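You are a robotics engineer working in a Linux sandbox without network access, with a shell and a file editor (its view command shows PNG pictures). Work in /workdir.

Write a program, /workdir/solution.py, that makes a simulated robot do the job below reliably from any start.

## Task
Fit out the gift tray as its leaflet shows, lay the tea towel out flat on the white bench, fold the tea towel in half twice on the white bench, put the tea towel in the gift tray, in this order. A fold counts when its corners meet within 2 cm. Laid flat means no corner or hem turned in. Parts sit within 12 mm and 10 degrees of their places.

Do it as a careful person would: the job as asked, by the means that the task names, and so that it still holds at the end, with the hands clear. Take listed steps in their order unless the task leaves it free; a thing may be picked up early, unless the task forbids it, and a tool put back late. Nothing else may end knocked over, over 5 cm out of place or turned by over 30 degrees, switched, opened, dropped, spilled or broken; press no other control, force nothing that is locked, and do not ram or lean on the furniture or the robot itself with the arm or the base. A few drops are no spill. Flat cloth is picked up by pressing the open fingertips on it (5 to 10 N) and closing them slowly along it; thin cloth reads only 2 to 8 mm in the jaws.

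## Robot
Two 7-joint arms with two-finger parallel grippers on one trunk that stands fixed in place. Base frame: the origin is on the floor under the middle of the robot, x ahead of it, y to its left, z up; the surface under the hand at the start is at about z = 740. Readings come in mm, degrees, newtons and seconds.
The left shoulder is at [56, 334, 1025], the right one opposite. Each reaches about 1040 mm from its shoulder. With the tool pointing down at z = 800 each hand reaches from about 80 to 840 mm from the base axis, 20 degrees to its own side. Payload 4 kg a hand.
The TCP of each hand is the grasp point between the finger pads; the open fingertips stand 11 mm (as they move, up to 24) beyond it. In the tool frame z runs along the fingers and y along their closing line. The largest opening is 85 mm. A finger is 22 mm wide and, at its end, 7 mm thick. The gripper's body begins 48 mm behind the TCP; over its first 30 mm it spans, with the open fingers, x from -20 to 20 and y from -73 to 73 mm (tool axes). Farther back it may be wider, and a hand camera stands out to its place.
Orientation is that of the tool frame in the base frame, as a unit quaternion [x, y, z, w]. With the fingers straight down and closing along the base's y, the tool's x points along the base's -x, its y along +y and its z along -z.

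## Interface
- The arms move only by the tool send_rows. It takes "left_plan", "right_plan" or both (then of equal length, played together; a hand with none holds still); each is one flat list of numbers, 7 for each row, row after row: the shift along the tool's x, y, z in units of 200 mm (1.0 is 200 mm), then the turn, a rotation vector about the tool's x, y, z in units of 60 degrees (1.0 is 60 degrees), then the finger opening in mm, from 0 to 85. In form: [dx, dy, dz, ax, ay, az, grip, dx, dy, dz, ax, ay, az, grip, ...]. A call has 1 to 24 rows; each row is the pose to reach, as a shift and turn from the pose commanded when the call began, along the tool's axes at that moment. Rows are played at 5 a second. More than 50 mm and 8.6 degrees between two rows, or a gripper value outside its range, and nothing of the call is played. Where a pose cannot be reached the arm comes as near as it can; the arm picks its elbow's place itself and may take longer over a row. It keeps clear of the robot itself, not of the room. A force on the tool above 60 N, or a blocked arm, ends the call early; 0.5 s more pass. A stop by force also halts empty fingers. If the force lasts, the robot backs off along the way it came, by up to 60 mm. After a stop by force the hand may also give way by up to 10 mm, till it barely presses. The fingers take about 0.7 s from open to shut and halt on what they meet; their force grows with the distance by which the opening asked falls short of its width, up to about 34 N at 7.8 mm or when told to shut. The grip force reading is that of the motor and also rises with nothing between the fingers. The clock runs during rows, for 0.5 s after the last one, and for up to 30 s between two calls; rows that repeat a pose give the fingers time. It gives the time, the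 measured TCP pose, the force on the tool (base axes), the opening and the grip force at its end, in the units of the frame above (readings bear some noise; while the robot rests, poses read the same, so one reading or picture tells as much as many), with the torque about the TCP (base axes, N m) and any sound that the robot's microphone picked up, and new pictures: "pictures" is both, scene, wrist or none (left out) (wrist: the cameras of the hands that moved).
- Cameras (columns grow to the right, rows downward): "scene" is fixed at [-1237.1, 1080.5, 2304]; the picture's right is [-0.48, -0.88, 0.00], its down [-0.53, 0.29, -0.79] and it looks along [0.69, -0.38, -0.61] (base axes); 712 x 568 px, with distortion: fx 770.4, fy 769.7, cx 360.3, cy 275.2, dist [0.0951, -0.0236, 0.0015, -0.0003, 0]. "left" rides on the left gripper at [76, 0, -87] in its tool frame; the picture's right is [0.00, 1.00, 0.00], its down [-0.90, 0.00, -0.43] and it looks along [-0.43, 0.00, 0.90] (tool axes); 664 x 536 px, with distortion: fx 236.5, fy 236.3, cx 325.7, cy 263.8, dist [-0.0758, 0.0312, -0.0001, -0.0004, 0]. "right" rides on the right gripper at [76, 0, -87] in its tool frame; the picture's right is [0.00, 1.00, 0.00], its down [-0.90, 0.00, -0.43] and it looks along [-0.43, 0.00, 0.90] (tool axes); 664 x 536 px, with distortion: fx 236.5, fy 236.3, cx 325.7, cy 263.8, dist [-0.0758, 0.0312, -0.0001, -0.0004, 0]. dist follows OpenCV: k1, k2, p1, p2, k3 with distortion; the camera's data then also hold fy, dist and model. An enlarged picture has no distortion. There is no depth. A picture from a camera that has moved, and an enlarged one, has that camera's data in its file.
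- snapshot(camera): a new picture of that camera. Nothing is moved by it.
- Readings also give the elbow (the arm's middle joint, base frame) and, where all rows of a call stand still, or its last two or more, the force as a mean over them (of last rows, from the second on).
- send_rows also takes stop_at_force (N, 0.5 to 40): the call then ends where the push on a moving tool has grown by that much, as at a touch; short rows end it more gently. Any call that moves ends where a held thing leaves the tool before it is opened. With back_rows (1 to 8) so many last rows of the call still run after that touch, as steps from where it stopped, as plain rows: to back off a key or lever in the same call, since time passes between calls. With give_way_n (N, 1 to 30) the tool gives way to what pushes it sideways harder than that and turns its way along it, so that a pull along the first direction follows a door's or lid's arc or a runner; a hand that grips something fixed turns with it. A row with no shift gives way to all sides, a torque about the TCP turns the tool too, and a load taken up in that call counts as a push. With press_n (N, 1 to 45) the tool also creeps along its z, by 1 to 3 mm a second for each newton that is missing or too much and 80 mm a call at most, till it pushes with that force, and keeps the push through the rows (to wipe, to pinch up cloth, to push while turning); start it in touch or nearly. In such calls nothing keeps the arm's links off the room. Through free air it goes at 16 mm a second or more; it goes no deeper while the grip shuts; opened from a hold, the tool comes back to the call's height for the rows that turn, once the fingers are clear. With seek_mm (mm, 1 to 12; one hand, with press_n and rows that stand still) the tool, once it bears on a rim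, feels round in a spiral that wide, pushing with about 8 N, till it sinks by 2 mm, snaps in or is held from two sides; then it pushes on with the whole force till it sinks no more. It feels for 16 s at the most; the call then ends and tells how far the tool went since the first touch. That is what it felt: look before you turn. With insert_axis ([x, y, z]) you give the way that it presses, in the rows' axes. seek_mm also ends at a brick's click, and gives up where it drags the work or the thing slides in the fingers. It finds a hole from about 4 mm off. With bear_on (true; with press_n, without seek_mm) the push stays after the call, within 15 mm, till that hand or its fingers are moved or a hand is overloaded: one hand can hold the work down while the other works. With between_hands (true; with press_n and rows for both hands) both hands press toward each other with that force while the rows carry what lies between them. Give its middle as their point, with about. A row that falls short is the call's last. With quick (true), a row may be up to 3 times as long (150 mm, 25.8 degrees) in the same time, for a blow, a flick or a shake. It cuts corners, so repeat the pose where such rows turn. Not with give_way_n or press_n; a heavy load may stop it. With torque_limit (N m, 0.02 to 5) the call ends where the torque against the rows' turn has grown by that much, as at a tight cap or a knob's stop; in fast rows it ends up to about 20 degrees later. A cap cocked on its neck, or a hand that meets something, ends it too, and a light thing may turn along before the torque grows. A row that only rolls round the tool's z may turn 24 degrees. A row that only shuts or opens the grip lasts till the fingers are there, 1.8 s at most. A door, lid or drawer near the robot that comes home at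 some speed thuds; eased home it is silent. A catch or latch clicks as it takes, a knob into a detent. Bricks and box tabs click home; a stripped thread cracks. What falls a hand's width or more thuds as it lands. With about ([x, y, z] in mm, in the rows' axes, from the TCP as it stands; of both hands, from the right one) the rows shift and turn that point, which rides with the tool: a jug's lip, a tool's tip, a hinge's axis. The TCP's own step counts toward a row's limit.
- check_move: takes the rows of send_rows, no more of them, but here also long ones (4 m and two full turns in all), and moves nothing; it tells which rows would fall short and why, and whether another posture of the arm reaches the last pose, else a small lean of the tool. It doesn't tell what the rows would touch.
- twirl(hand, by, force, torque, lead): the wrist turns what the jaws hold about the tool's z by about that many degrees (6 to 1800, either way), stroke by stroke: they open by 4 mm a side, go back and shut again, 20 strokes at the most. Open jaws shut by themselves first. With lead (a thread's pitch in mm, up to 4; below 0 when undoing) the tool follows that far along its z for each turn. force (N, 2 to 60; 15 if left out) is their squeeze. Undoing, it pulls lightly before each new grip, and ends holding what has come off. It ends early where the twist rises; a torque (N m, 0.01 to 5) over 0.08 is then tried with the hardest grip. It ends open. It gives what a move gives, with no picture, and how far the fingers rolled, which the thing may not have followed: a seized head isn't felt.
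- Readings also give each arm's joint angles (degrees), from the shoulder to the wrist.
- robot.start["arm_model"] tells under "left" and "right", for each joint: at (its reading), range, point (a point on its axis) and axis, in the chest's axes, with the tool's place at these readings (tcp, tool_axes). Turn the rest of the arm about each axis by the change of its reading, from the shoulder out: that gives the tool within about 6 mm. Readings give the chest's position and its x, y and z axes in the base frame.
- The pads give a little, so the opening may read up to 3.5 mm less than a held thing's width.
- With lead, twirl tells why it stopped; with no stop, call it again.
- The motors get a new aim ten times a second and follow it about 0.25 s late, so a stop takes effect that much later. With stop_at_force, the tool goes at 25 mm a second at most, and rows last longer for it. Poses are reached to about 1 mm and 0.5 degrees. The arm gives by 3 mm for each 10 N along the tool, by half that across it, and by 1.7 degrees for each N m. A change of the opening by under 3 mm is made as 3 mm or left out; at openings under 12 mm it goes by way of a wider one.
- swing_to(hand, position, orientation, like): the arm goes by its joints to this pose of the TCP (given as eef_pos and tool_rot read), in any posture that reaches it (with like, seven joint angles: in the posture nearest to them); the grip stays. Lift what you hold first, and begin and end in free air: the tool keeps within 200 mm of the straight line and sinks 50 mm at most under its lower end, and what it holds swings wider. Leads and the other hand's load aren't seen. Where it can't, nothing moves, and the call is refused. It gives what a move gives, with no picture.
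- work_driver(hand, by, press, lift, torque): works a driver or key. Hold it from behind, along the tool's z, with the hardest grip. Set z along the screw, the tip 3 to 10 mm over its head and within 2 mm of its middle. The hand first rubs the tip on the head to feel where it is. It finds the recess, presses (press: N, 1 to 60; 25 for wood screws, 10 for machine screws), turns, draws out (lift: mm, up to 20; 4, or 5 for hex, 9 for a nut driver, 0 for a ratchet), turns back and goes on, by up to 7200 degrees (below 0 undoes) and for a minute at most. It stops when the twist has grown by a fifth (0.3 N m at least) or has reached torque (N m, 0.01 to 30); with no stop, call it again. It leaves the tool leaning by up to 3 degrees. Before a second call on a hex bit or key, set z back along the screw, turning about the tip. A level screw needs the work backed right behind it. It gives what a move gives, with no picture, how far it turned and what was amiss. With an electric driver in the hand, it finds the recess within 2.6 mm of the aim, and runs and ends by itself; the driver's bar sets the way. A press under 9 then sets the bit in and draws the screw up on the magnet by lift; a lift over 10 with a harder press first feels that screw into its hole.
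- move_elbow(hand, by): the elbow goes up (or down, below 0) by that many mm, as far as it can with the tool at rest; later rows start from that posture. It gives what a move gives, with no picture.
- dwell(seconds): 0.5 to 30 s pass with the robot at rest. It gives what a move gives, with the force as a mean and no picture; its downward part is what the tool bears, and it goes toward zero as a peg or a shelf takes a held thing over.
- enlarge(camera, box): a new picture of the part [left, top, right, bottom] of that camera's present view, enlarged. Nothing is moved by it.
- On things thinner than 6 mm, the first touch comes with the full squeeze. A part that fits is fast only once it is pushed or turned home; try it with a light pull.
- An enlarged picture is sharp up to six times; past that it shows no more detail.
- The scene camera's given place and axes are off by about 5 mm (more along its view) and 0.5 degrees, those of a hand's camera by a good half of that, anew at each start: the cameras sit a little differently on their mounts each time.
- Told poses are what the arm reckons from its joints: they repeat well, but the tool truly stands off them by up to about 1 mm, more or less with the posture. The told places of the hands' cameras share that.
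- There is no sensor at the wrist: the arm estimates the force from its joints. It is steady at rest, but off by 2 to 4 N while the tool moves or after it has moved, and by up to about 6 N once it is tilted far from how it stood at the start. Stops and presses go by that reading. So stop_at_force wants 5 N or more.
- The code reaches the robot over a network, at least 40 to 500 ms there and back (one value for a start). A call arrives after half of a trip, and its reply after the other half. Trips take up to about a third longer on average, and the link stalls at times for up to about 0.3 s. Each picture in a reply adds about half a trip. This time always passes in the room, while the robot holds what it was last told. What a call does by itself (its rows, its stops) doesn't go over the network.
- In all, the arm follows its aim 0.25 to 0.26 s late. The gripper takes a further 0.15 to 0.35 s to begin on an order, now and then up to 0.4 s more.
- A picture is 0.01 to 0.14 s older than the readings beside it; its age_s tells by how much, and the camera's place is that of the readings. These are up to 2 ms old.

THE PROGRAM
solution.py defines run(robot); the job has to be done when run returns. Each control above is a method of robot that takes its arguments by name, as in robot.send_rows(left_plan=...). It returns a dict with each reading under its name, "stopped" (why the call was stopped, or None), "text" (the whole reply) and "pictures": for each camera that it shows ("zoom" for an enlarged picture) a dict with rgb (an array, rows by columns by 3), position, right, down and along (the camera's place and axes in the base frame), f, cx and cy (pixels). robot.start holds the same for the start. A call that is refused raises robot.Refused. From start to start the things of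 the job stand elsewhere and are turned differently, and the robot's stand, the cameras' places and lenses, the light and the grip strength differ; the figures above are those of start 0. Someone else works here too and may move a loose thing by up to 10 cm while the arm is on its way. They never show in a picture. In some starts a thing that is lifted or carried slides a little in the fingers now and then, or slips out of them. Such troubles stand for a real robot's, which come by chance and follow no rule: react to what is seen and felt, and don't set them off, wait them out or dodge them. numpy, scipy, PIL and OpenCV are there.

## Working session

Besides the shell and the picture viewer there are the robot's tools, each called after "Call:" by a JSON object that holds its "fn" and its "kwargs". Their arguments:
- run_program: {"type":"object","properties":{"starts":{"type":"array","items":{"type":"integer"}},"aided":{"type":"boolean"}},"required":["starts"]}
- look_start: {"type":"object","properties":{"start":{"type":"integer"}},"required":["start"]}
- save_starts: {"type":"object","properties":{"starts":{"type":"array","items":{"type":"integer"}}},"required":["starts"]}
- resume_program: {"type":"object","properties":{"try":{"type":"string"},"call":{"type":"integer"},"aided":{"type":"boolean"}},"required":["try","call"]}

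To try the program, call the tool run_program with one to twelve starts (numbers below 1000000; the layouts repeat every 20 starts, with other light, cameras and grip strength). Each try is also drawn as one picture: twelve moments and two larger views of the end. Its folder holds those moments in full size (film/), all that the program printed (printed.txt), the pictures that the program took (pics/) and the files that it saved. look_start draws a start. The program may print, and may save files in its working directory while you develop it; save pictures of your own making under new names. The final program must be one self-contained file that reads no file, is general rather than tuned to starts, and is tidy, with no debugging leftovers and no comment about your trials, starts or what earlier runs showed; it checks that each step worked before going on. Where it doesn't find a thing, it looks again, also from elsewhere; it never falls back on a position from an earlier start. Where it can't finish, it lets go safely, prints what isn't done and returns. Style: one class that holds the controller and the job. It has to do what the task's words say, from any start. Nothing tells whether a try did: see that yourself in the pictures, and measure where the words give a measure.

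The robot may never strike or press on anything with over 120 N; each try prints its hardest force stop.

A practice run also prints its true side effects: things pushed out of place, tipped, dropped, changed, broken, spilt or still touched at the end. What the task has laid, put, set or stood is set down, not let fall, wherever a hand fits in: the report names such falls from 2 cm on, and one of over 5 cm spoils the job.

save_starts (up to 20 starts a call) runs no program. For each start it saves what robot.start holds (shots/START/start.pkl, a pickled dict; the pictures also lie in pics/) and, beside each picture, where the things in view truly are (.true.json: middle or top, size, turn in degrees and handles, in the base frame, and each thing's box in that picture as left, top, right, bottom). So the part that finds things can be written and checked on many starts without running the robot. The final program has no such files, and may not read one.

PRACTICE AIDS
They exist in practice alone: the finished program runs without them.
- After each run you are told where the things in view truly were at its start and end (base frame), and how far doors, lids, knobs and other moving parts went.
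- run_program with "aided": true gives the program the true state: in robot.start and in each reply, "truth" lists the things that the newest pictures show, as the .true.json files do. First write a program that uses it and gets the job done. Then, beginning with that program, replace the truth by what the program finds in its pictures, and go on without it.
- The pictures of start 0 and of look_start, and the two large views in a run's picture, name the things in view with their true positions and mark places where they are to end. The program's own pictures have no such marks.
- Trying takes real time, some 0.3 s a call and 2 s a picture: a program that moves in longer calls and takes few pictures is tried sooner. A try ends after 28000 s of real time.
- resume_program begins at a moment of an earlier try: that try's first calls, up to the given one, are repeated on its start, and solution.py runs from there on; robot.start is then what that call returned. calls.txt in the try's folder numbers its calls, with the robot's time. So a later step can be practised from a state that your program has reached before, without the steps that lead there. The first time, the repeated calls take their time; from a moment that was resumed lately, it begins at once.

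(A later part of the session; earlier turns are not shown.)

```bash
cd /workdir/dev; sed -n 1,270p p/3towel.py
```

```text
    # The towel's room on the bench

    def spot(self, x, y, height=0.0):
        """A place given from the bench's near edge and from the tray's side."""
        return vec(self.edge + x, self.side + y, BENCH + height)

    def over(self, hand):
        return self.tip(hand) - self.spot(0, 0)

    def depth(self, y):
        """How far it is from the near edge to the leaflet's foot."""
        return np.polyval(self.foot, np.clip(y, 20, 370))

    def measure_bench(self):
        """Finds the tray's side, the bench's near edge and the parts board."""
        self.view_tray()
        self.side = max(self.in_tray(x, TRAY / 2 + 3, 0)[1] for x in (-TRAY / 2, TRAY / 2))
        pic = self.view((self.tray[0], self.side + 300), 1200)
        places = raster((self.tray[0] - 150, self.side + 220), (170, 200), 1)
        lightness = np.median(np.nan_to_num(tints(pic, places, BENCH)[..., 2], nan=-2), axis=1)
        self.edge = places[np.argmax(lightness > np.percentile(lightness, 70) - 0.25), 0, 0]
        places = raster(self.spot(200, 450)[:2], (170, 200), 2)
        tint = tints(pic, places, BENCH + 6, 1)
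        board = ndimage.binary_opening((tint[..., 2] < -0.55) & (tint[..., 0] < 0) & (tint[..., 1] > 0.02), iterations=3)
        self.board = places[board][:, 1].min(initial=self.side + 500) - self.side
        self.foot = vec(0, 365)

    def measure_leaflet(self, pic, cloth):
        """Finds the line where the leaflet meets the bench, beside what the towel hides of it."""
        places = raster(self.spot(330, 190)[:2], (130, 200), 2)
        groove = ndimage.gaussian_filter1d(tints(pic, places, BENCH)[..., 2], 1.0, axis=0, order=2)
        hidden = cKDTree(cloth).query(places, distance_upper_bound=10)[0] < 10
        slants, lines = straight_edge(np.where(hidden, 0.1, np.nan_to_num(groove).clip(0, 0.012) / 0.012))
        best = np.argmax(lines.max(1))
        row = np.argmax(lines[best] > 0.7 * lines.max())
        if lines.max() > 0.35:
            self.foot = vec(slants[best], 200 + 2 * row - 190 * slants[best])

    def make_room(self):
        """Nudges back the end of the leaflet that leaves too little room for the flat towel."""
        y = 70 if self.foot[0] > 0 else 330
        start = self.spot(self.depth(y) - 30, y, 14)
        self.go('left', (*pose(start + 90 * UP, 180, -28), 0), pose(start, 180, -28), rest=1)
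        self.go('left', self.shifted('left', vec(25 + min(332 - self.depth(y), 48), 0, 0)), step=8, stop_at_force=15)
        self.go('left', self.shifted('left', vec(-25, 0, 15)), self.shifted('left', vec(-25, 0, 100)))

    def look(self, hand='left', leaflet=False):
        """Looks down on the bench for the towel: the places that it covers, its stripes and its butterflies."""
        if hand == 'left' and not self.holding('right'):
            self.park('right')
        for x, y, z in ((235, 225, 1180), (200, 150, 1200)):
            pic = self.view(self.spot(x, y - 70 * (hand == 'right'))[:2], z - 40 * (hand == 'right'), 180, BROAD, hand)
            places = raster(self.spot(210, 300)[:2], (210, 297), 1.5)
            for again in (True, False)[not leaflet:]:
                towel = towel_in(pic, places, places[..., 0] < self.edge + self.depth(places[..., 1] - self.side) + 4)
                if again and len(towel[0]):
                    self.measure_leaflet(pic, towel[0])
            if len(towel[0]):
                return towel
        raise Stuck("the tea towel isn't on the bench")

    def off_leaflet(self, at, axes, opening=0):
        x, y, z = (at + hull(opening) @ axes.T - self.spot(0, 0)).T
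        behind_tray = self.tray[0] - self.edge + TRAY / 2 + 45
        return np.all(z > 2 * (x - np.maximum(self.depth(y), behind_tray * (y < 0))))

    def clear(self, at, axes, opening):
        """Whether the hand has its fingertips over the bench and keeps off the tray, the leaflet and the parts board."""
        x, y, z = (at + hull(opening) @ axes.T - self.spot(0, 0)).T
        tray = (y < 0) & (np.abs(x + self.edge - self.tray[0]) < TRAY / 2 + 12)
        tops = np.max([50 * tray, 10 * (y > self.board - 2), 28 * (y > self.board + 25)], axis=0)
        return x[:4].min() > -6 and not np.any((tops > 0) & (z < tops)) and self.off_leaflet(at, axes, opening)

    # Handling cloth

    def bear(self, ways, **options):
        """Moves hands that hold the cloth."""
        if not self.move(ways, **options) or not all(map(self.holding, ways)):
            raise Stuck("the tea towel was lost on the way")

    def hold(self, ways, **options):
        """Takes the cloth through each hand's (x, y, height, yaw) waypoints."""
        self.bear({hand: [reaching(hand, self.spot(*point[:3]), point[3]) for point in way] for hand, way in ways.items()}, **options)

    def line(self):
        """Where the middle of the line from the right hand to the left one is, and its bearing."""
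        return vec((self.over('left') + self.over('right'))[:2] / 2, bearing(self.tip('left') - self.tip('right')))

    def take_line(self, roll=0):
        """Notes how far apart the hands are and how they stand to the line between them, but for that roll."""
        self.span = self.apart()
        self.stance = {hand: turned(vec(-roll, 0, 0)) @ turned(-self.line()[2] * UP) @ self.axes[hand] for hand in HANDS}

    def line_ways(self, way):
        """Each hand's poses that take the line through (x, y, bearing, height, roll) waypoints; the hands turn and roll with it."""
        ways = {hand: [] for hand in HANDS}
        for x, y, angle, height, roll in way:
            for hand in HANDS:
                axes = turned(angle * UP) @ turned(vec(roll, 0, 0)) @ self.stance[hand]
                tip = self.spot(*(vec(x, y) + SIDE[hand] * self.span / 2 * heading(angle)), height)
                ways[hand].append(eased(hand, tip - TIP * axes[:, 2], axes, free=self.off_leaflet))
        return ways

    def carry_line(self, way):
        self.bear(self.line_ways(way), step=25, rest=1)

    def touching(self, hand, place, yaws, opening=50, lean=0):
        """Pose with both open fingertips just over place, as near to that lean as arm and room allow; None if there is none."""
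        for yaw in yaws:
            for angle in sorted(range(-34, 35, 2), key=lambda angle: abs(angle - lean)):
                at, axes = pose(vec(place, BENCH + 2 + 11 * abs(heading(angle)[1])), yaw, angle)
                if strain(hand, at, axes, 704) < 2 and abs(twist(hand, at, axes)) < 135 and self.clear(at, axes, opening):
                    return at, axes, opening

    def at_corner(self, hand, corner, slants=(0,), insets=(38, 57)):
        """Pose for pinching up a corner with the fingers closing along its first hem, or at a slant to it; else None."""
        point, closing, ridge = corner
        yaw = wrapped(ridge, 180 + bearing(point - SHOULDER[hand][:2]), 180)
        for slant in slants:
            for inset in insets:
                touch = self.touching(hand, point + inset * heading(closing) + STRIPE * heading(ridge), yaw + slant + vec(0, 180))
                if touch:
                    return touch

    def press(self, poses, force):
        """Sets each hand's fingertips down at its pose."""
        if not all(poses.values()):
            raise Stuck("the tea towel lies out of reach")
        middle = np.mean([at for at, _, _ in poses.values()], axis=0)
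        aside = {hand: 25 * unit(at - middle) * (np.linalg.norm(at - middle) < 115) for hand, (at, _, _) in poses.items()}
        if not self.move({hand: [(at + 75 * UP + aside[hand], axes, opening), (at - 6 * axes[:, 2], axes)]
                          for hand, (at, axes, opening) in poses.items()}):
            raise Stuck("the hands don't get down to the bench")
        self.play({hand: [self.shifted(hand, 0)] * 7 for hand in poses}, press_n=force)
        self.yaw.update({hand: bearing(self.axes[hand][:, 1]) - 90 for hand in poses})

    def stroke(self, poses, drags, force=5):
        """Drags what lies under each hand's pose along the bench."""
        self.press(poses, force)
        count = 3 + int(max(map(np.linalg.norm, drags.values())) / 8)
        self.play({hand: [self.shifted(hand, vec(min(1, k / count) * vec(drags[hand]), 0)) for k in range(1, count + 2)] for hand in poses},
                  press_n=force)
        self.move({hand: [self.shifted(hand, 90 * UP)] for hand in poses})

    def nip(self, hands, force=8):
        """Closes the pressed fingers on the cloth and lifts it a little; tells which hands have missed it."""
        self.play({hand: [self.shifted(hand, 0, self.grip[hand] * share) for share in (0.8, 0.6, 0.4, 0.2, 0, 0)] for hand in hands}, press_n=force)
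        self.play({hand: [self.shifted(hand, height * UP) for height in (2.5, 2.5, 2.5, 8, 16, 25)] for hand in hands})
        return [hand for hand in hands if not self.holding(hand)]

    def pinch(self, poses, force=8):
        """Pinches up the cloth under each hand's pose."""
        for _ in range(2):
            self.press(poses, force)
            poses = {hand: poses[hand] for hand in self.nip(poses, force)}
            if not poses:
                return
        raise Stuck("the tea towel wasn't pinched up")

    def pinch_corners(self, corners):
        self.pinch({hand: self.at_corner(hand, corner, (0, 30, -30, 60, -60)) for hand, corner in corners.items()})

    def open_fingers(self, hands, opening):
        """Opens the fingers without their digging into what lies below."""
        self.play({hand: [self.shifted(hand, UP * share * opening / 2 * abs(self.axes[hand][2, 1]), opening) for share in (0.5, 1, 1)]
                   for hand in hands})

    def release(self, *hands):
        self.open_fingers(hands, 42)
        ways = {hand: [self.shifted(hand, height * UP) for height in (15, 90)] for hand in hands}
        if not self.move(ways):
            self.move({hand: way[1:] for hand, way in ways.items()})

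    def put_down(self):
        """Sets down in the middle of the towel's room whatever the hands still hold, and takes them away."""
        hands = list(filter(self.holding, HANDS))
        self.move({hand: [self.shifted(hand, 0, 0 if hand in hands else 42)] * 2
                   + [self.shifted(hand, UP * max(0, 130 - self.over(hand)[2]))] for hand in HANDS})
        for hand in HANDS:
            if hand not in hands and self.axes[hand][2, 2] > -0.4:
                self.go(hand, self.shifted(hand, 150 * UP))
                self.swing(hand, *self.abreast(hand, 270))
            if hand not in hands and (hand == 'right' or hands):
                self.park(hand)
        if hands:
            half = np.clip(self.apart() / 2, 95, 130) * (len(hands) - 1)
            self.move({hand: [self.abreast(hand, half, 220)] for hand in hands})
            self.move({hand: [reaching(hand, self.spot(190, 220 + SIDE[hand] * half, height), FACING[hand]) for height in (480, 30)]
                       for hand in hands})
            self.release(*hands)

    def apart(self):
        return np.linalg.norm(self.tip('left') - self.tip('right'))

    def stretch(self, most):
        """Draws the hands apart till the cloth between them is taut; tells how far apart they may be."""
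        middle, line = (self.tip('left') + self.tip('right')) / 2, unit(self.tip('left') - self.tip('right'))
        pulls, span = [], self.apart()
        while True:
            pulls.append((vec(self.reply['right_wrist_force']) - self.reply['left_wrist_force']) @ line / 2)
            if pulls[-1] - min(pulls) > 2.7 or span > most or not all(map(self.holding, HANDS)):
                return span - 7
            span += 8
            self.move({hand: [self.shifted(hand, middle + SIDE[hand] * span / 2 * line - self.tip(hand))] for hand in HANDS}, rest=1)

    def draw_pair(self, way, y, span, **options):
        """Takes the middle of the line between the hands through (x, height) waypoints."""
        self.hold({hand: [(x, y + SIDE[hand] * span / 2, height, self.yaw[hand]) for x, height in way] for hand in HANDS}, **options)

    def settle(self):
        self.read(self.robot.dwell(seconds=1.5))

    # Getting hold of a long hem

    def abreast(self, hand, out=140, y=275):
        return reaching(hand, vec(480, y + SIDE[hand] * out, 1280), FACING[hand])

    def lift_heap(self, cloth, stripes):
        """Pinches up with the left hand the sharpest corner that it can get at, or else any part of the towel."""
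        corners = [(point, *hems[::order]) for point, *hems in tips(cloth, stripes) for order in (1, -1)
                   if point[0] < self.edge + min(self.depth(point[1] - self.side) - 25, 270)]
        inner = cloth[np.argsort(np.linalg.norm(cloth - self.spot(165, 230)[:2], axis=1))[::300]]
        corners += [(point - (STRIPE, 38), 90, 0) for point in inner]
        self.pinch_corners({'left': next((corner for corner in corners if self.at_corner('left', corner)), corners[0])})
        self.hold({'left': [(*self.over('left')[:2], 100, self.yaw['left'])]})

    def lowest_point(self, holder):
        """Brings the hanging towel's lowest point to the height of the other hand's camera and finds it from two sides."""
        hand, (place, way, _, asides) = OTHER[holder], HANGING[holder]
        eyes, points = [], []
        for _ in range(10):
            eye = vec(place + asides[0] * heading(way + 90) - 280 * heading(way), EYE - CAMERA[0])
            self.go(hand, level(eye, way, CAMERA[2]), rest=2)
            if not self.holding(holder):
                break
            pic = self.picture(hand)
            point = hanging_tip(pic, place, way, asides[0] - 15 if hand == 'right' else 140)
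            rise = min(-60 if point is None else 45 if point[2] < EYE + 8 else EYE + 30 - point[2], HIGHEST - self.tip(holder)[2])
            if point is None or abs(rise) > 20 and not points:
                eyes, points = [], []
                self.go(holder, self.shifted(holder, rise * UP), step=25)
                continue
            eyes, points, asides = eyes[-1:] + [pic['position']], points[-1:] + [point], asides[::-1]
            if len(points) == 2 and np.linalg.norm(crossing(eyes, points)[:2] - place) < 150:
                return crossing(eyes, points)
        raise Stuck("the hanging tea towel's lowest corner wasn't seen")

    def take_lowest(self, holder, height):
        """Lets the towel hang from one hand and grips its lowest corner with the other; tells how far down that was."""
        hand, (place, way, joints, _) = OTHER[holder], HANGING[holder]
        self.go(hand, (*self.abreast(hand, 270), 85))
        self.swing(hand, *level(vec(place, 1090), way, 200), joints)
        hang = pose(vec(place, height), 180 + bearing(place - SHOULDER[holder][:2]) - 90 * SIDE[holder], 0, 75 * SIDE[holder])
        if holder == 'left':
            self.go(holder, hang)
        else:
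            self.swing(holder, *hang, (49, 15, 0, 50, 0, 40, 90))
        self.settle()
        for _ in range(3):
            corner = self.lowest_point(holder) + 20 * UP
            self.go(hand, level(corner - 45 * UP, way, 60), level(corner - 25 * UP, way, 10), level(corner, way, -4), step=25, rest=1)
            self.play({hand: [self.shifted(hand, 0, 0)] * 5})
            if self.holding(hand):
                length = np.linalg.norm(self.at['left'] - self.at['right'])
                self.move({hand: [self.abreast(hand, np.clip(length / 2 - 5, 90, 140))] for hand in HANDS})
                return length
            self.go(hand, self.shifted(hand, -40 * (UP + self.axes[hand][:, 2]), 85))
        raise Stuck("the hanging tea towel's lowest corner wasn't gripped")
```

```bash
cd /workdir/dev; sed -n 271,501p p/3towel.py
```

```text
    def take_diagonal(self):
        """Goes hand after hand to the lowest corner till the hands hold opposite corners; tells how far these are apart."""
        holder = 'left'
        for count in range(5):
            length = self.take_lowest(holder, HIGHEST if count else 1450)
            if not self.holding(OTHER[holder]):
                break
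            if count and length > 472 - 10 * count and self.holding(holder):
                return length
            self.play({holder: [self.shifted(holder, 0, 60)] * 4})
            holder = OTHER[holder]
        raise Stuck("opposite corners of the tea towel weren't found")

    def take_hem(self, span):
        """Lays the towel down doubled along its diagonal and gets hold of both ends of the long hem that lies on top."""
        far, self.yaw = min(370, self.depth(200), self.depth(370)) - 5, dict(FACING)
        self.draw_pair([(far, 310)], 35 + span / 2, span - 10, rest=2)
        span = self.stretch(500)
        self.draw_pair([(far, 268), (far - 60, 235), (90, 60)], 35 + span / 2, span, step=28)
        self.hold({'left': [(70, 35 + span, 40, FACING['left'])], 'right': [(70, 35, 14, FACING['right'])]})
        self.release('right')
        cloth, stripes, _ = self.look('right', leaflet=True)
        if sum(extent(stripe) ** 2 * np.sign(np.subtract(*ends(stripe))[0]) for stripe in stripes[:4]) < 0:
            self.pinch_corners({'right': outermost(cloth, stripes, -30)})
            return
        self.pinch_corners({'right': outermost(cloth, stripes, -100)})
        self.release('left')
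        self.pinch_corners({'left': outermost(cloth[cloth[:, 0] >= min(self.edge + 135, cloth[:, 0].max())], stripes, 30)})

    # Laying the towel out

    def lay_by_hem(self, way):
        """Lets the towel hang from its held hem and lays it down, away from the robot (way 1) or toward it (-1)."""
        room, middle = min(self.depth(0), self.depth(TOWEL[1]), 365), min(self.board + 19, 500) / 2
        turn = 90 - self.line()[2]
        lifts = {hand: (*self.over(hand)[:2], 70, self.yaw[hand]) for hand in HANDS}
        self.yaw = {hand: yaw + turn * (yaw != FACING[hand]) for hand, yaw in self.yaw.items()}
        start, span = -16 if way > 0 else room - 5, min(self.apart() - 5, 395)
        self.hold({hand: [lifts[hand], (170, middle + SIDE[hand] * span / 2, 375, self.yaw[hand])] for hand in HANDS}, rest=2)
        span = self.stretch(420)
        self.draw_pair([(start, 338)], middle, span, step=28)
        self.settle()
        if way < 0:
            end, path = 26, [(start, 310), (start - 75, 265), (61, 60)]
        else:
            # The free hem goes down past the bench's edge, so that it is drawn up onto the bench and can't turn in.
            end = min(room - 6, 335) - STRIPE
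            path = [(start, 255), (start + 70, 240), (end - 35, 60)]
        self.draw_pair(path, middle, span, step=28)
        self.set_down({hand: vec(end, middle + SIDE[hand] * span / 2) for hand in HANDS}, way)

    def set_down(self, places, way):
        """Sets the held hem down backward and inward, so that its corners trail out, and drags it on to the places."""
        self.hold({hand: [(*(place - (14 * way, 0)), 45, self.yaw[hand])] for hand, place in places.items()}, step=28)
        poses = {hand: self.touching(hand, self.spot(*place)[:2] - (0, 9 * SIDE[hand]), [self.yaw[hand]], 40) for hand, place in places.items()}
        if all(poses.values()) and self.move({hand: [(at - 3 * axes[:, 2] - (28 * way, 17 * SIDE[hand], 0), axes)]
                                              for hand, (at, axes, _) in poses.items()}, step=12):
            self.play({hand: [self.shifted(hand, share * vec(28 * way, 43 * SIDE[hand], 0), opening) for share, opening in zip(
                (0, 0, 0, 0.15, 0.32, 0.5, 0.68, 0.85, 1, 1), (0, 0, 14, 28, 42, 42, 42, 42, 42, 42))] for hand in HANDS}, press_n=4)
        self.release(*HANDS)

    def smooth(self, cloth, hem, narrow):
        """Strokes the corners of a long hem outward, to draw out the pleats that the fingers have left."""
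        poses, drags = {}, {}
        for (hand, (point, along, across)), lack in zip(hem_corners(cloth, hem)[0].items(), np.clip(narrow, 0, 12)):
            poses[hand] = next(filter(None, (self.touching(hand, point + inset * heading(along) + STRIPE * heading(across),
                                                           [wrapped(across, 180, 180)], 0) for inset in (12, 24, 36))), None)
            drags[hand] = -(TOWEL[1] + 3 - extent(hem)) / 2 * heading(along) - lack * heading(across)
        self.stroke(poses, drags)

    def unfurl(self):
        """Gets the towel that hangs from the left hand by a long hem, and lays it down."""
        self.go('left', self.abreast('left'))
        self.take_hem(self.take_diagonal())
        self.lay_by_hem(-1)

    def spread(self):
        """Lays the towel out flat; gives its stripes, the far one first, and its butterflies."""
        lays, strokes, squared, nudged = 0, [], 0, False
        for count in range(40):
            cloth, stripes, marks = self.look(leaflet=count < 2 or nudged)
            hems = sorted((stripe for stripe in stripes[:2] if extent(stripe) > 280), key=lambda stripe: -stripe[:, 0].mean())
            flaws = [flaw(cloth, hem) for hem in hems]
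            laid = len(hems) == 2 and lies_square(hems)
            if laid and max(*flaws, narrowing(hems).max() - 4) < np.interp(squared, (0, 3, 8, 14), (5, 8, 8.5, 12)):
                return hems, marks
            squared += laid
            nudged = count > 0 and not self.room_made and min(self.depth(0), self.depth(TOWEL[1])) < 318
            if nudged:
                self.room_made = True
                self.make_room()
                continue
            try:
                if laid and narrowing(hems).max() < 22 and len(strokes) < 4:
                    pleated = [flaws[k] < 50 and corner_gap(cloth, hems[k]) <= 7 for k in (0, 1)]
                    k = np.argmax(flaws) if all(pleated) else 0
                    if (all(pleated) or pleated[0] and flaws[0] > 8) and all(flaws[k] < was - 2 for hem, was in strokes if hem == k):
                        strokes.append((k, flaws[k]))
                        self.smooth(cloth, hems[k], narrowing(hems))
                        continue
                strokes = []
                for k in np.argsort(np.maximum(flaws, 8), kind='stable')[:2 * (lays < 6)]:
                    corners, beyond = hem_corners(cloth, hems[k])
                    if flaws[k] < 30 and all(self.at_corner(hand, corners[hand]) for hand in HANDS):
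                        lays += 1
                        self.pinch_corners(corners)
                        self.lay_by_hem(-1 if beyond else 1)
                        break
                else:
                    lays = 0
                    self.lift_heap(cloth, stripes)
                    self.unfurl()
            except Stuck as trouble:
                self.note(trouble)
                self.put_down()
        raise Stuck("the tea towel isn't laid flat")

    # Folding the towel and putting it away

    def folded(self, size):
        """Looks at the folded towel and checks its outline."""
        cloth, stripes, marks = self.look()
        cloth = cloth[cloth[:, 1] > self.side + 24]
        excess = oblong(cloth)[1] - size
        if excess.max() > 13 or excess.min() < -20:
            raise Stuck("the tea towel's corners don't meet")
        return cloth, stripes, marks

    def bring_in_reach(self, corners, marks):
        """Draws the flat towel toward the tray till the right hand can pinch its middle; tells where its corners then count."""
        middles = corners.mean(1)
        way = next((way for way in range(0, 130, 10) if self.touching('right', middles[1] - (0, way - 8), [180])), 0)
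        if not way:
            return corners
        self.stroke({hand: self.touching(hand, (max(middle[0], self.edge + 75), middle[1] - 45), [270], 30) for hand, middle in zip(HANDS, middles)},
                    {hand: (0, -way - 14) for hand in HANDS}, 8)
        return followed(corners, marks, self.look()[2])

    def lay_folded(self, x, hang, end):
        """Lets the towel hang by that much from the held line, and trails it onto the bench with the fold at y = end."""
        self.carry_line([(x, 330, 0, hang + 35, 60), (x, 410, 0, hang + 18, 70)])
        self.settle()
        self.carry_line([(x, 295, 0, hang - 22, 65), (x, end + 40, 0, 25, 50), (x, end, 0, 9, 50)])
        self.open_fingers(HANDS, 31)
        self.move(self.line_ways([(x, end - 22, 0, 40, 48), (x, end - 22, 0, 140, 25)]))

    def fold_once(self, corners, marks):
        """Lifts the flat towel by the middles of its long hems and lays it down doubled, the fold toward the tray."""
        corners = self.bring_in_reach(corners, marks)
        yaw = bearing((corners[:, 0] - corners[:, 1]).sum(0)) + 90
        self.pinch({hand: self.touching(hand, middle, [yaw]) for hand, middle in zip(HANDS, corners.mean(1))}, 11)
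        self.take_line()
        self.carry_line([(*self.line(), 60, 22)])
        self.span = max(self.span, self.stretch(self.span + 10))
        self.lay_folded(min(172, self.depth(100) - 166, self.depth(370) - 166), 200, 125)

    def drawn_in(self, hem, turn):
        """By how much the left hand's pinch has shortened the doubled towel's outline along its short hems."""
        places = hem + raster((0, -28), (185, 12), 1) @ (heading(turn), heading(turn + 90))
        stripes = purple(tints(self.picture('left'), places, BENCH + 3, 0.8))
        rows = np.flatnonzero(stripes.mean(1) > 0.3)
        return TOWEL[0] - 2 * STRIPE + 6 - np.ptp(rows) if len(rows) else 0

    def pinch_doubled(self, cloth):
        """Pinches up the doubled towel at the ends of its middle line, till the lower layer comes along at the hems too."""
        middle, _, turn, _ = oblong(cloth)
        out = heading(turn + 90)
        along = (cloth[np.abs((cloth - middle) @ heading(turn)) < 25] - middle) @ out
        hem, fold = middle + np.percentile(along, 99.7) * out, middle + np.percentile(along, 0.3) * out
        poses = {'right': self.touching('right', fold + 10 * out, [270 + turn])}
        for inset, force in ((20, 11), (23, 15), (14, 11), (20, 15)):
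            touch = self.touching('left', hem - inset * out, [270 + turn], 50, 18)
            self.pinch(dict(poses, left=touch), force)
            if self.drawn_in(hem, turn) > 22 and self.width('left') < 7.5:
                return self.take_line()
            self.go('left', (touch[0] - 3 * touch[1][:, 2], touch[1]))
            self.play({'left': [self.shifted('left', 0, opening) for opening in (0, 0, 0, 12, 25, 38, 50, 50, 50)]}, press_n=4)
            poses = {}
        raise Stuck("the doubled tea towel's lower layer doesn't come along")

    def fold_again(self):
        """Turns the doubled towel, held by its middle line, and lays it down with the new fold toward the tray."""
        start, x = self.line(), np.clip(self.depth(200) - 190, 135, 200)
        self.carry_line([(*(start + share * ((x, 110, 0) - start)), 190, 25 * share) for share in np.linspace(0, 1, 7)])
        self.lay_folded(x, 150, 150)

    def grip_fold(self, cloth, depth, pinned, roll, force):
        """Holds the folded towel down that far from its last fold with one finger of each hand; the other turns the fold up."""
        middle, _, turn, _ = oblong(cloth)
        along, out, opening, poses = heading(turn), heading(turn + 90), depth + 12, {}
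        for hand in HANDS:
            place = middle + SIDE[hand] * 86 * along
            fold = np.percentile((cloth[np.abs((cloth - place) @ along) < 14] - place) @ out, 0.5)
            poses[hand] = (*pose(vec(place + (fold + depth - opening / 2) * out, BENCH + 9), 180 + turn, 0, roll), opening)
        self.press(poses, force)
        shares = vec(np.linspace(0, 1, 8)[1:], 1, 1)
        self.play({hand: [self.shifted(hand, -self.axes[hand][:, 1] * pinned * min(share * opening, opening - 8) / 2, opening * (1 - share))
                          for share in shares] for hand in HANDS}, press_n=force)
        self.take_line(roll)

    def lift_fold(self):
        self.carry_line([(*self.line(), 25, 7), (*(self.line() + (0, 45, 0)), 85, 10)])

    def leave_fold(self, brush):
        across = vec(heading(self.line()[2] + 90), 0)
        rows = (((0, 0, 20), (0, 0, 20), (8, 1, 20), (16, 3, 20), (20, 8, 20), (26, 20, 20), (32, 35, 20), (32, 65, 20), (25, 95, 20)) if brush else
                ((0, 0, 0), (4, 0, 16), (8, 0, 24), (12, 0, 32), (12, 0, 32), (12, 10, 32), (12, 35, 32), (12, 65, 32), (12, 95, 32)))
        self.play({hand: [self.shifted(hand, z * UP - y * across, opening) for y, z, opening in rows] for hand in HANDS})

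    def stow(self, depth):
        """Draws the folded towel over the boxes into the tray's wide bay."""
        end = depth - 114
        self.carry_line([(*self.line(), 230, 15)] + [
            (*(self.in_tray(0, y, 0) - self.spot(0, 0))[:2], self.skew, height, roll)
            for y, height, roll in ((215, 230, 15), (185, 158, 15), (95, 160, 15), (20, 118, 10), (end + 43, 55, 3), (end, 15, 0))])

    def fetch(self):
        """Takes the towel from the tray by one of its butterflies and lays it on the bench."""
        self.park('right')
        places = raster(self.tray, 200, 1.5)
        printed = places[ndimage.binary_opening(green(tints(self.view(self.tray, 1150, 180, BROAD), places, TRAY_FLOOR + 12, 0.8)), iterations=2)]
        if not len(printed):
            raise Stuck("the tea towel wasn't found")
        place = printed[np.argmin(np.linalg.norm(printed - self.in_tray(0, -32, 0)[:2], axis=1))]
        self.go('left', (*pose(vec(place, PART_TOP + 25), 180), 50))
        self.go('left', pose(vec(place, TRAY_FLOOR), 180), step=12, stop_at_force=12)
        self.play({'left': [self.shifted('left', 0)] * 4}, press_n=8)
        if self.nip(['left']):
            raise Stuck("the tea towel wasn't pinched up")
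        self.go('left', self.shifted('left', 330 * UP))
        self.unfurl()
```

```bash
cd /workdir/dev; cat dbg.py fbase.py g5.py mk.sh ed1.py
```

```text
import pickle, time, sys
np.set_printoptions(precision=1, suppress=True, linewidth=200)
LOG = open('log.txt', 'w')
_print = print
def print(*a):
    _print(*a, file=LOG, flush=True)
SHORT = {'purple card divider': 'div', 'pink notelet box': 'pink', 'blue seal box': 'blue', 'yellow peg box': 'yellow', 'gift tray': 'tray', 'tea towel': 'towel', 'gift set leaflet': 'leaflet', 'gift parts board': 'board'}
class Spy:
    def __init__(self, robot):
        self.r = robot; self.start = robot.start; self.Refused = robot.Refused; self.truth = {}; self.n = 0; self.tag = ''; self.calls = 0; self.job = None; self.t = 0
        self.take(robot.start)
    def take(self, r):
        self.t = r.get('t', self.t)
        for t in r.get('truth') or []:
            if 'centre' in t:
                o = self.truth.get(t['name'])
                if o and t['name'] != 'tea towel' and (np.linalg.norm(np.subtract(o['centre'], t['centre'])) > 2.5 or abs(o['tilt'] - t['tilt']) > 2):
                    print('      [%s %s y%d t%d]' % (SHORT.get(t['name']), np.array(t['centre'], int), t['yaw'], t['tilt']))
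                self.truth[t['name']] = t
    def __getattr__(self, name):
        f = getattr(self.r, name)
        def call(**k):
            try: r = f(**k)
            except self.Refused as e:
                print('   refused', name, str(e)[:200]); raise
            self.take(r); self.calls += 1
            if time.time() - T0 > LIMIT: print("TIME UP"); raise SystemExit
            if r.get('stopped'): print('   #%d stopped:' % self.calls, r['stopped'][:110].split("; the comm")[0][8:])
            for cam, p in (r.get('pictures') or {}).items():
                self.n += 1
                q = dict(p); q['rgb'] = cv2.imencode('.jpg', np.ascontiguousarray(p['rgb']), [cv2.IMWRITE_JPEG_QUALITY, 98, cv2.IMWRITE_JPEG_SAMPLING_FACTOR, cv2.IMWRITE_JPEG_SAMPLING_FACTOR_444])[1]
                keep = {a: b for a, b in vars(self.job).items() if a not in ('robot', 'reply')}
                pickle.dump(dict(pic=q, truth=dict(self.truth), tag=self.tag, args=k, job=keep, call=self.calls), open('cap%03d_%s.pkl' % (self.n, self.tag), 'wb'))
            return r
        return call
def brief(x):
    if isinstance(x, (tuple, list)): return '(' + ' '.join(brief(y) for y in x) + ')'
    if isinstance(x, dict): return '{..}' if 'rgb' in x or len(x) > 4 else '{' + ' '.join('%s:%s' % (k[0], brief(v)) for k, v in x.items()) + '}'
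    if isinstance(x, np.ndarray): return str(x) if x.size < 5 else 'R(y%.1f t%.0f)' % (bearing(x[:, 0]), np.degrees(np.arccos(min(1, abs(x[2, 2]))))) if x.shape == (3, 3) else str(x.round().astype(int).tolist()) if x.size <= 12 else 'arr'
    if isinstance(x, (float, np.floating)): return '%.1f' % x
    return str(x)[:60]
class Dbg(GiftJob):
    def __init__(self, robot):
        super().__init__(Spy(robot)); self.robot.job = self
    def true(self, name): return self.robot.truth.get(name)
    def picture(self, hand, box=None):
        f = sys._getframe(1)
        while f.f_code.co_name in ('view', '<listcomp>', 'traced', 'overviews'): f = f.f_back
        self.robot.tag = f.f_code.co_name.replace('_', '')
        return super().picture(hand, box)
    def scene(self, tag):
        self.robot.tag = tag; self.robot.snapshot(camera='scene')
    def show(self, tag, h):
        s = self.reply
        print('#%d' % self.robot.calls, tag, 't', s['t'], h[0], self.tip(h).round(1), 'F', s[h + '_wrist_force'], 'w', s[h + '_grip_width'], 'gf', s[h + '_grasp_force'])
    def play(self, paths, **o):
        ok = super().play(paths, **o)
        if not ok and not self.reply['stopped']:
            for h, p in paths.items(): print('   #%d short' % self.robot.calls, h, self.at[h].round(), 'for', p[-1][0].round(), np.round(self.reply[h + '_joint angles']))
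        return ok
    def corners(self):
        t = self.true('tea towel')
        if not t: return
        c = np.array(t['own_corners'])
        print('     true', c.astype(int).tolist(), t['lies_open'], 'top', t['top_z'])
        return c
def trace(*names):
    for n in names:
        def make(n):
            f = getattr(Dbg, n)
            def traced(self, *a, **k):
                r = f(self, *a, **k)
                print('#%d t%d' % (self.robot.calls, self.robot.t), n, brief(a)[:110], '->', brief(r)[:150], *(('tray', self.tray, brief(self.skew)) if n in ('rim_seen', 'survey') else ()))
                return r
            setattr(Dbg, n, traced)
        make(n)
T0, LIMIT = time.time(), 2400
T0, LIMIT = time.time(), 2700
def pairs(c): return [int(np.linalg.norm(c[i] - c[j])) for i, j in ((0, 1), (3, 2), (0, 3), (1, 2), (0, 2), (1, 3))]
def ints(a): return str(np.round(np.array(a, float)).astype(int).tolist()).replace(' ', '')
class T(Dbg):
    fails = 0
    def note(self, e):
        print('#%d t%d !! %s' % (self.robot.calls, self.robot.t, e)); self.fails += 1
        if self.fails > 14: raise SystemExit
    def tc(self): return np.array(self.true('tea towel')['own_corners']) - self.spot(0, 0)
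    def joints(self, h): return h[0] + ints(self.reply[h + '_joint angles'])
    def look(self, hand='left', leaflet=False):
        cloth, stripes, marks = super().look(hand, leaflet); m, s, a, g = oblong(cloth); t = self.true('tea towel'); c = self.tc()
        print('#%d t%d look%s' % (self.robot.calls, self.robot.t, hand[0]), ints(s), 'a%.0f' % a, ['%d/%d' % (extent(p), flaw(cloth, p)) for p in sorted(stripes[:2], key=lambda p: -p[:, 0].mean()) if extent(p) > 100],
              'n' + ints(narrowing(stripes[:2])) if len(stripes) > 1 and extent(stripes[1]) > 280 else '', 'm%d' % len(marks), '|', t['lies_open'], ints(c), ints(pairs(c)))
        return cloth, stripes, marks
    def press(self, poses, force):
        super().press(poses, force); self.z = {h: self.over(h)[2] for h in poses}
    def play(self, paths, **o):
        r = super().play(paths, **o)
        if o.get("press_n", 0) > 6: self.w = {h: self.width(h) for h in HANDS}
        return r
    def nip(self, hands, force=8):
        r = super().nip(hands, force)
        print('#%d   pinch' % self.robot.calls, *['%s %s y%d l%d z%.0f w%.1f>%.1f' % (h[0], ints(self.over(h)[:2]), self.yaw.get(h, 0) % 360, np.degrees(np.arccos(min(1, -self.axes[h][2, 2]))), getattr(self, 'z', {}).get(h, 0), self.w[h], self.width(h)) for h in hands])
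        return r
    def swing(self, hand, at, axes, like=None):
        r = super().swing(hand, at, axes, like)
        if not r or like is not None and np.abs(np.subtract(like, self.reply[hand + '_joint angles'])).max() > 35: print('      swing', r, self.joints(hand))
        return r
    def lowest_point(self, holder):
        try: p = super().lowest_point(holder)
        except Stuck as e:
            if not self.holding(holder): raise
            p = None
        c = self.tc() + self.spot(0, 0); low = c[np.argmin(c[:, 2])]
        print('#%d t%d  low' % (self.robot.calls, self.robot.t), holder[0], 'z%d' % self.tip(holder)[2], 'err', None if p is None else ints(p - low), ints(low - self.tip(holder)))
        return low if p is None or np.linalg.norm(p - low) > 60 else p
    def take_lowest(self, holder, height):
        r = super().take_lowest(holder, height)
        print('#%d   grab L%d' % (self.robot.calls, r), 'w%.1f' % self.width(OTHER[holder])); return r
    def stretch(self, b):
        a = self.apart(); r = super().stretch(b); print('      stretch %d -> %d' % (a, r)); return r
    def lay_by_hem(self, way):
        print('      LAY', way); super().lay_by_hem(way)
    def stroke(self, poses, drags, force=5):
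        print('      STROKE', sys._getframe(1).f_code.co_name, *[h[0] + ints(p[0][:2] - self.spot(0, 0)[:2]) + '+' + ints(drags[h]) for h, p in poses.items() if p]); super().stroke(poses, drags, force)
    def make_room(self):
        print('      MAKE ROOM', self.foot * (100, 1)); super().make_room()
LIMIT = 3300
trace('find_divider', 'raise_divider', 'divider_seated', 'find_box', 'take', 'box_seated', 'push_box', 'set_aside')
class X(T):
    spoil = ()
    def carry(self, hand, z, x, y):
        if 'div' in self.spoil:
            self.spoil.remove('div'); here = self.tip(hand)
            self.go(hand, self.shifted(hand, UP * (850 - here[2])))
            self.go(hand, pose(vec(here[0], [here[1] - 95, here[1] - 95, self.tray[1] - 20, self.tray[1] + 175][self.rng.integers(4)], 850), 180 + self.rng.uniform(-4, 4), 0, self.rng.choice((-12, 12))))
            self.let_go(hand, 30); return False
        if 'blue' in self.spoil and x == -40:
            self.spoil.remove('blue')
            if super().carry(hand, 855, 0, -68): self.set_aside(-58)
            self.let_go('left', 58); return False
        return super().carry(hand, z, x, y)
    def lower_box(self, colour):
        if colour in self.spoil:
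            self.spoil.remove(colour); self.go('left', pose(self.in_tray(30, 102.5, 828), 180 + self.skew), pose(self.in_tray(30, 102.5, 790), 180 + self.skew), step=12, stop_at_force=12); return
        super().lower_box(colour)
    def folded(self, size):
        cloth, stripes, marks = self.look(); cloth = cloth[cloth[:, 1] > self.side + 24]
        if np.abs(oblong(cloth)[1] - size).max() > 50: raise Stuck('far from folded')
        return cloth, stripes, marks
    def snap(self, tag, *hands):
        for h in hands: self.robot.tag = tag; self.robot.enlarge(camera=h, box=[226, 200, 426, 350])
    def offs(self, order, n=2):
        c = self.tc(); return ' '.join(ints(c[a, :n] - c[b, :n]) for a, b in order)
    def worst(self, order):
        c = self.tc(); return max(np.linalg.norm(c[a] - c[b]) for a, b in order)
    def stack(self, n=2):
        c = self.tc(); return ints(c[self.layers[1:], :n] - c[self.layers[0], :n])
    def drawn_in(self, hem, turn):
        r = super().drawn_in(hem, turn); c = self.tc(); w = [np.linalg.norm(c[a] - c[b]) for a, b in self.two]; both = w[1] < w[0] + 22 and w[1] < 292
        print('#%d TRIAL' % self.robot.calls, 'seen %d' % r, 'upper %d lower %d' % tuple(w), 'BOTH' if both else 'ONE', 'w%.1f' % self.width('left'), self.offs(self.one))
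        return r
    def report(self, tag, cloth, stripes):
        print(tag, '#%d t%d' % (self.robot.calls, self.robot.t), 'worst %d' % self.worst(self.one + self.two), 'stack', self.stack(), 'z', ints(self.tc()[self.layers, 2]), 'top %d' % (self.true('tea towel')['top_z'] - 740), 'size', ints(oblong(cloth)[1]), 'quarter', ints(quarter(cloth, stripes[0])))
    def grip_it(self, cloth):
        self.v = ((26, 1, 7, 8), (40, 1, 7, 8), (34, 0, 7, 8), (30, 1, 18, 8), (30, 1, 7, 16))[self.rng.integers(5)]; self.brush = int(self.rng.integers(3) == 0)
        self.grip_fold(cloth, *self.v); self.snap('shut', 'left')
        print('#%d GRIP' % self.robot.calls, self.v, 'z %.1f %.1f' % tuple(self.z.values()), 'w %.1f %.1f' % (self.width('left'), self.width('right')), self.stack(), 'moved', ints(self.tc()[self.layers[0], :2] - self.was))
        self.lift_fold()
    def cycle(self):
        hems, marks = self.spread(); corners = np.array([ends(hem) for hem in hems]); c = self.tc()
        k = [[np.argmin(np.linalg.norm(c[:, :2] + self.spot(0, 0)[:2] - p, axis=1)) for p in row] for row in corners]   # [far, near][left, right]
        one = self.one = [(k[0][1], k[0][0]), (k[1][1], k[1][0])]; two = self.two = [(k[1][0], k[0][0]), (k[1][1], k[0][1])]
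        print('FLAT t%d foot' % self.robot.t, self.foot * (100, 1), self.true('tea towel')['lies_open'], 'middle err', ints([corners[i].mean(0) - self.spot(0, 0)[:2] - c[k[i], :2].mean(0) for i in (0, 1)]))
        self.fold_once(corners, marks)
        cloth = self.folded((313, 216))[0]
        print('FOLD1 t%d' % self.robot.t, ints(oblong(cloth)[1]), 'true', self.offs(one))
        if self.worst(one) > 48: raise Stuck('fold 1 bad')
        self.layers = [k[0][0], k[0][1], k[1][1], k[1][0]]
        self.pinch_doubled(cloth)
        self.fold_again(); cloth, stripes, _ = self.folded((216, 156)); self.report('FOLD2', cloth, stripes)
        x = np.clip(self.depth(200) - 190, 135, 200)
        for n in range(1 if self.full else 9):
            self.was = self.tc()[self.layers[0], :2]; self.grip_it(cloth); hang = 156 - self.v[0]
            self.carry_line([(x, 330, 0, hang + 50, 15), (x, 410, 0, hang + 32, 15)]); self.settle(); self.snap('hang', 'left')
            print('      hang w %.1f %.1f' % (self.width('left'), self.width('right')), self.stack(3), 'length %d' % (self.over('left')[2] - self.tc()[self.layers[0], 2]))
            self.carry_line([(x, 295, 0, hang - 10, 15), (x, 193, 0, 50, 3), (x, 150, 0, 11, 0)]); self.leave_fold(self.brush)
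            cloth, stripes, _ = self.folded((216, 156)); self.report('RELAID brush%d' % self.brush, cloth, stripes)
            if self.worst(one + two) > 55: raise Stuck('worn')
        if not self.full: return
        self.view_tray(); self.was = self.tc()[self.layers[0], :2]; self.grip_it(cloth)
        self.stow(self.v[0]); self.leave_fold(self.brush); self.park('right'); self.view_tray()
        print('STOWED brush%d t%d' % (self.brush, self.robot.t), 'worst %d' % self.worst(one + two), 'stack', self.stack(), ints(self.tc()[self.layers] + self.spot(0, 0) - vec(self.tray, 744)), self.true('tea towel')['top_z'])
        if time.time() - T0 > LIMIT - 600: raise SystemExit
        self.fetch()
def run(robot):
    j = X(robot); j.rng = np.random.default_rng(int(j.at['left'][0] * 10))
    j.survey(); j.full = bool(j.tray[1] < -105)
    if j.full:
        j.spoil = ['div', 'pink', 'blue']
        for step in [j.fit_in_divider] + [lambda c=c: j.fit_in_box(c) for c in BOXES]:
            try: step()
            except Stuck as e: print('TRAY STUCK', e); j.let_go('left', 70); j.park('right')
            except Exception:
                import traceback; print(traceback.format_exc()[-800:]); j.let_go('left', 70); j.park('right')
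    j.measure_bench(); print('END bench t%d' % j.robot.t, int(j.edge), int(j.side), j.board)
    try:
        while True:
            try: j.cycle()
            except Stuck as e:
                j.note(e); j.put_down()
                if 'on the bench' in str(e):
                    try: j.fetch()
                    except Stuck as e: j.note(e); j.put_down()
            except Exception:
                import traceback; j.note(traceback.format_exc()[-600:]); j.put_down()
    except SystemExit: pass
#!/bin/bash
cd /workdir/dev; cat p/[0-8]*.py dbg.py "$@" > ../solution.py; python3 -c "compile(open('../solution.py').read(),'s','exec')"
import re
def sub(f, a, b):
    s = open(f).read(); assert s.count(a) == 1, (f, a[:60], s.count(a)); open(f, 'w').write(s.replace(a, b))
def between(f, a, b, new):
    s = open(f).read(); i = s.index(a); j = s.index(b, i) if b else len(s); open(f, 'w').write(s[:i] + new + s[j:])
H, M, R, W = 'p/0head.py', 'p/1move.py', 'p/2tray.py', 'p/3towel.py'
```

```bash
cd /workdir; for s in 68 78; do echo "=== $s"; sed -n '1,/^END/p' runs/056_start$s/log.txt | cut -c1-210 | head -70; done
```

```text
=== 68
#25 t72 find_divider () -> ([431.8 514.8 787. ] 5.5 True)
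#28 t80 take (left [431.8 514.8 787. ] R(y5.5 t0) 17 13 (0.8 5.5)) -> True
   #29 stopped: in row 2 (left hand): the held thing left the tool
#34 t93 divider_seated () -> False
#38 t102 find_divider () -> ([431.2 514.8 787. ] 5.5 True)
#41 t110 take (left [476.  519.1 787. ] R(y5.5 t0) 17 13 (0.8 5.5)) -> True
      [div [431 -60 842] y-90 t4]
      [div [432 -58 794] y-90 t3]
      [tray [ 427 -129  755] y-90 t0]
      [div [431 -58 787] y-90 t2]
      [div [433 -59 784] y-90 t3]
      [tray [ 423 -131  755] y-90 t0]
      [tray [ 420 -128  755] y-91 t0]
      [div [428 -61 778] y-88 t6]
#57 t151 divider_seated () -> True
#63 t163 find_box (pink) -> ([324.2 582.3 787.9] R(y6.0 t0) True)
#66 t171 take (left [324.2 582.3 787.9] R(y6.0 t0) 13 62 (46 53)) -> True
      [pink [478 -23 839] y-91 t0]
      [pink [452 -22 781] y-91 t1]
      [div [430 -84 759] y9 t91]
      [pink [452 -22 765] y-90 t0]
#72 t185 box_seated (pink) -> False
#81 t206 find_box (pink) -> ([452.4 -20.9 785.6] R(y-1.5 t1) True)
      [pink [498 -22 765] y-91 t0]
#85 t217 push_box (pink [452.4 -20.9 785.6]) -> None
#89 t225 box_seated (pink) -> True
#95 t237 find_box (blue) -> ([522.5 626.4 788.4] R(y79.5 t0) True)
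#98 t245 take (left [522.5 626.4 788.4] R(y79.5 t0) 13 62 (46 53)) -> True
      [blue [421 126 837] y89 t0]
      [blue [ 420 -192  840] y89 t0]
      [blue [ 419 -206  828] y90 t58]
      [blue [ 419 -206  776] y89 t58]
   #102 stopped: in row 6 (left hand): the force on the tool changed by as much as was asked
#102 t260 set_aside (-58) -> None
      [blue [ 419 -187  769] y96 t90]
#106 t268 box_seated (blue) -> False
#114 t285 find_box (blue) -> ([ 419.4 -187.4  791. ] R(y-0.0 t0) False)
#117 t293 take (left [ 419.4 -187.4  791. ] R(y-0.0 t0) 13 62 (38 53)) -> True
      [blue [ 419 -193  846] y58 t90]
      [blue [ 420 -200  830] y-91 t148]
      [blue [ 420 -206  775] y-91 t148]
   #120 stopped: in row 6 (left hand): the force on the tool changed by as much as was asked
#120 t302 set_aside (-58) -> None
      [blue [ 421 -187  765] y-89 t180]
#129 t321 find_box (blue) -> ([ 422.4 -186.4  791. ] R(y-0.0 t0) False)
#132 t329 take (left [ 422.4 -186.4  791. ] R(y-0.0 t0) 13 62 (38 53)) -> True
      [blue [ 419 -193  842] y-90 t180]
      [blue [ 419 -204  829] y-89 t122]
      [blue [ 419 -205  776] y-90 t122]
   #135 stopped: in row 6 (left hand): the force on the tool changed by as much as was asked
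#135 t338 set_aside (-58) -> None
      [blue [ 418 -184  769] y-84 t90]
#144 t357 find_box (blue) -> ([ 418.4 -183.4  791. ] R(y-0.0 t0) False)
#147 t366 take (left [ 418.4 -183.4  791. ] R(y-0.0 t0) 13 62 (38 53)) -> True
      [blue [ 419 -193  845] y-45 t91]
      [blue [ 420 -201  831] y88 t32]
      [blue [ 420 -202  775] y89 t32]
   #150 stopped: in row 7 (left hand): the force on the tool changed by as much as was asked
#150 t374 set_aside (-58) -> None
      [blue [ 420 -181  765] y91 t0]
#159 t393 find_box (blue) -> ([ 419.4 -180.4  785.8] R(y1.5 t0) True)
#162 t402 take (left [ 419.4 -180.4  785.8] R(y1.5 t0) 13 62 (46 53)) -> True
      [blue [381 -21 841] y89 t1]
      [blue [383 -22 819] y89 t1]
      [blue [383 -22 779] y89 t0]
      [blue [406 -20 779] y89 t1]
      [blue [406 -20 765] y90 t0]
#172 t421 box_seated (blue) -> True
#178 t432 find_box (yellow) -> ([435.4 592.6 787.6] R(y4.5 t0) True)
#181 t441 take (left [435.4 592.6 787.6] R(y4.5 t0) 13 62 (46 53)) -> True
=== 78
#25 t61 find_divider () -> ([420.1 525.6 787. ] 8.4 True)
#28 t68 take (left [420.1 525.6 787. ] R(y8.4 t0) 17 13 (0.8 5.5)) -> True
      [div [420 526 846] y-82 t0]
      [div [ 421 -149  846] y-89 t12]
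      [div [ 421 -167  761] y0 t90]
   #32 short left [ 422. -168. 1020.] for [ 422. -169. 1032.] [ 58.  62.   7.  10.   0. 119. -54.]
#34 t80 divider_seated () -> False
#43 t97 find_divider () -> ([ 426.1 -167.1  758.2] 0.4 False)
      [div [374   5 890] y0 t90]
      [div [375  13 910] y-81 t45]
      [div [375  19 906] y-81 t45]
   #51 stopped: in row 4 (right hand): the force on the tool changed by as much as was asked
#52 t118 take (right [440.6  -8.  918. ] R(y-0.2 t45) 17 26 (0.8 5.5)) -> False
      [div [ 419 -199  847] y-2 t90]
      [div [ 419 -199  761] y-2 t90]
#55 t127 set_aside (0) -> None
#58 t138 raise_divider ([ 426.1 -167.1  758.2] 0.4) -> False
#60 t142 divider_seated () -> False
#68 t155 find_divider () -> ([ 423.3 -199.   756.3] 0.2 False)
      [div [374   5 891] y6 t91]
      [div [375  15 910] y-81 t45]
      [div [376  20 905] y-81 t46]
   #76 stopped: in row 4 (right hand): the force on the tool changed by as much as was asked
#77 t176 take (right [440.5  -6.5 918.4] R(y-0.1 t45) 17 26 (0.8 5.5)) -> False
      [div [ 420 -198  848] y3 t90]
      [div [ 420 -198  761] y0 t90]
#80 t185 set_aside (0) -> None
#83 t195 raise_divider ([ 423.3 -199.   756.3] 0.2) -> False
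#85 t200 divider_seated () -> False
#93 t213 find_divider () -> ([ 424.4 -198.2  754.2] 0.3 False)
      [div [375   5 894] y4 t91]
      [div [376  17 913] y-81 t45]
      [div [377  21 908] y-81 t45]
   #101 stopped: in row 4 (right hand): the force on the tool changed by as much as was asked
#102 t233 take (right [440.9  -7.6 917.3] R(y-0.2 t45) 17 26 (0.8 5.5)) -> False
      [div [ 419 -199  852] y2 t90]
      [div [ 421 -198  761] y2 t90]
#105 t242 set_aside (0) -> None
#108 t251 raise_divider ([ 424.4 -198.2  754.2] 0.3) -> False
#110 t255 divider_seated () -> False
#118 t268 find_divider () -> ([ 426.4 -198.   757.6] 0.5 False)
      [div [374   6 892] y-2 t90]
      [div [375  16 911] y-81 t45]
      [div [375  22 905] y-81 t45]
      [div [375  19 902] y-91 t49]
      [div [375  15 909] y-85 t46]
#128 t291 take (right [440.8  -6.  917.8] R(y0.1 t45) 17 26 (0.8 5.5)) -> False
      [div [ 419 -198  848] y24 t91]
      [div [ 420 -197  761] y0 t90]
#131 t301 set_aside (0) -> None
#134 t311 raise_divider ([ 426.4 -198.   757.6] 0.5) -> False
#136 t316 divider_seated () -> False
#144 t329 find_divider () -> ([ 425.  -197.2  757.6] 1.1 False)
      [div [376   5 893] y0 t90]
      [div [376  14 911] y-81 t44]
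      [div [376  19 907] y-81 t45]
   #152 stopped: in row 4 (right hand): the force on the tool changed by as much as was asked
#153 t348 take (right [440.3  -7.5 917.6] R(y-0.0 t44) 17 26 (0.8 5.5)) -> False
      [div [ 421 -198  849] y-2 t90]
      [div [ 420 -198  761] y-2 t90]
#156 t357 set_aside (0) -> None
#159 t368 raise_divider ([ 425.  -197.2  757.6] 1.1) -> False
#161 t372 divider_seated () -> False
#169 t385 find_divider () -> ([ 425.  -198.8  754.2] -0.0 False)
      [div [374   7 891] y-2 t90]
      [div [375  16 912] y-81 t45]
      [div [377  21 907] y-80 t45]
   #177 stopped: in row 4 (right hand): the force on the tool changed by as much as was asked
#178 t405 take (right [439.7  -7.1 917.7] R(y0.2 t45) 17 26 (0.8 5.5)) -> False
      [div [ 420 -199  852] y-2 t90]
```

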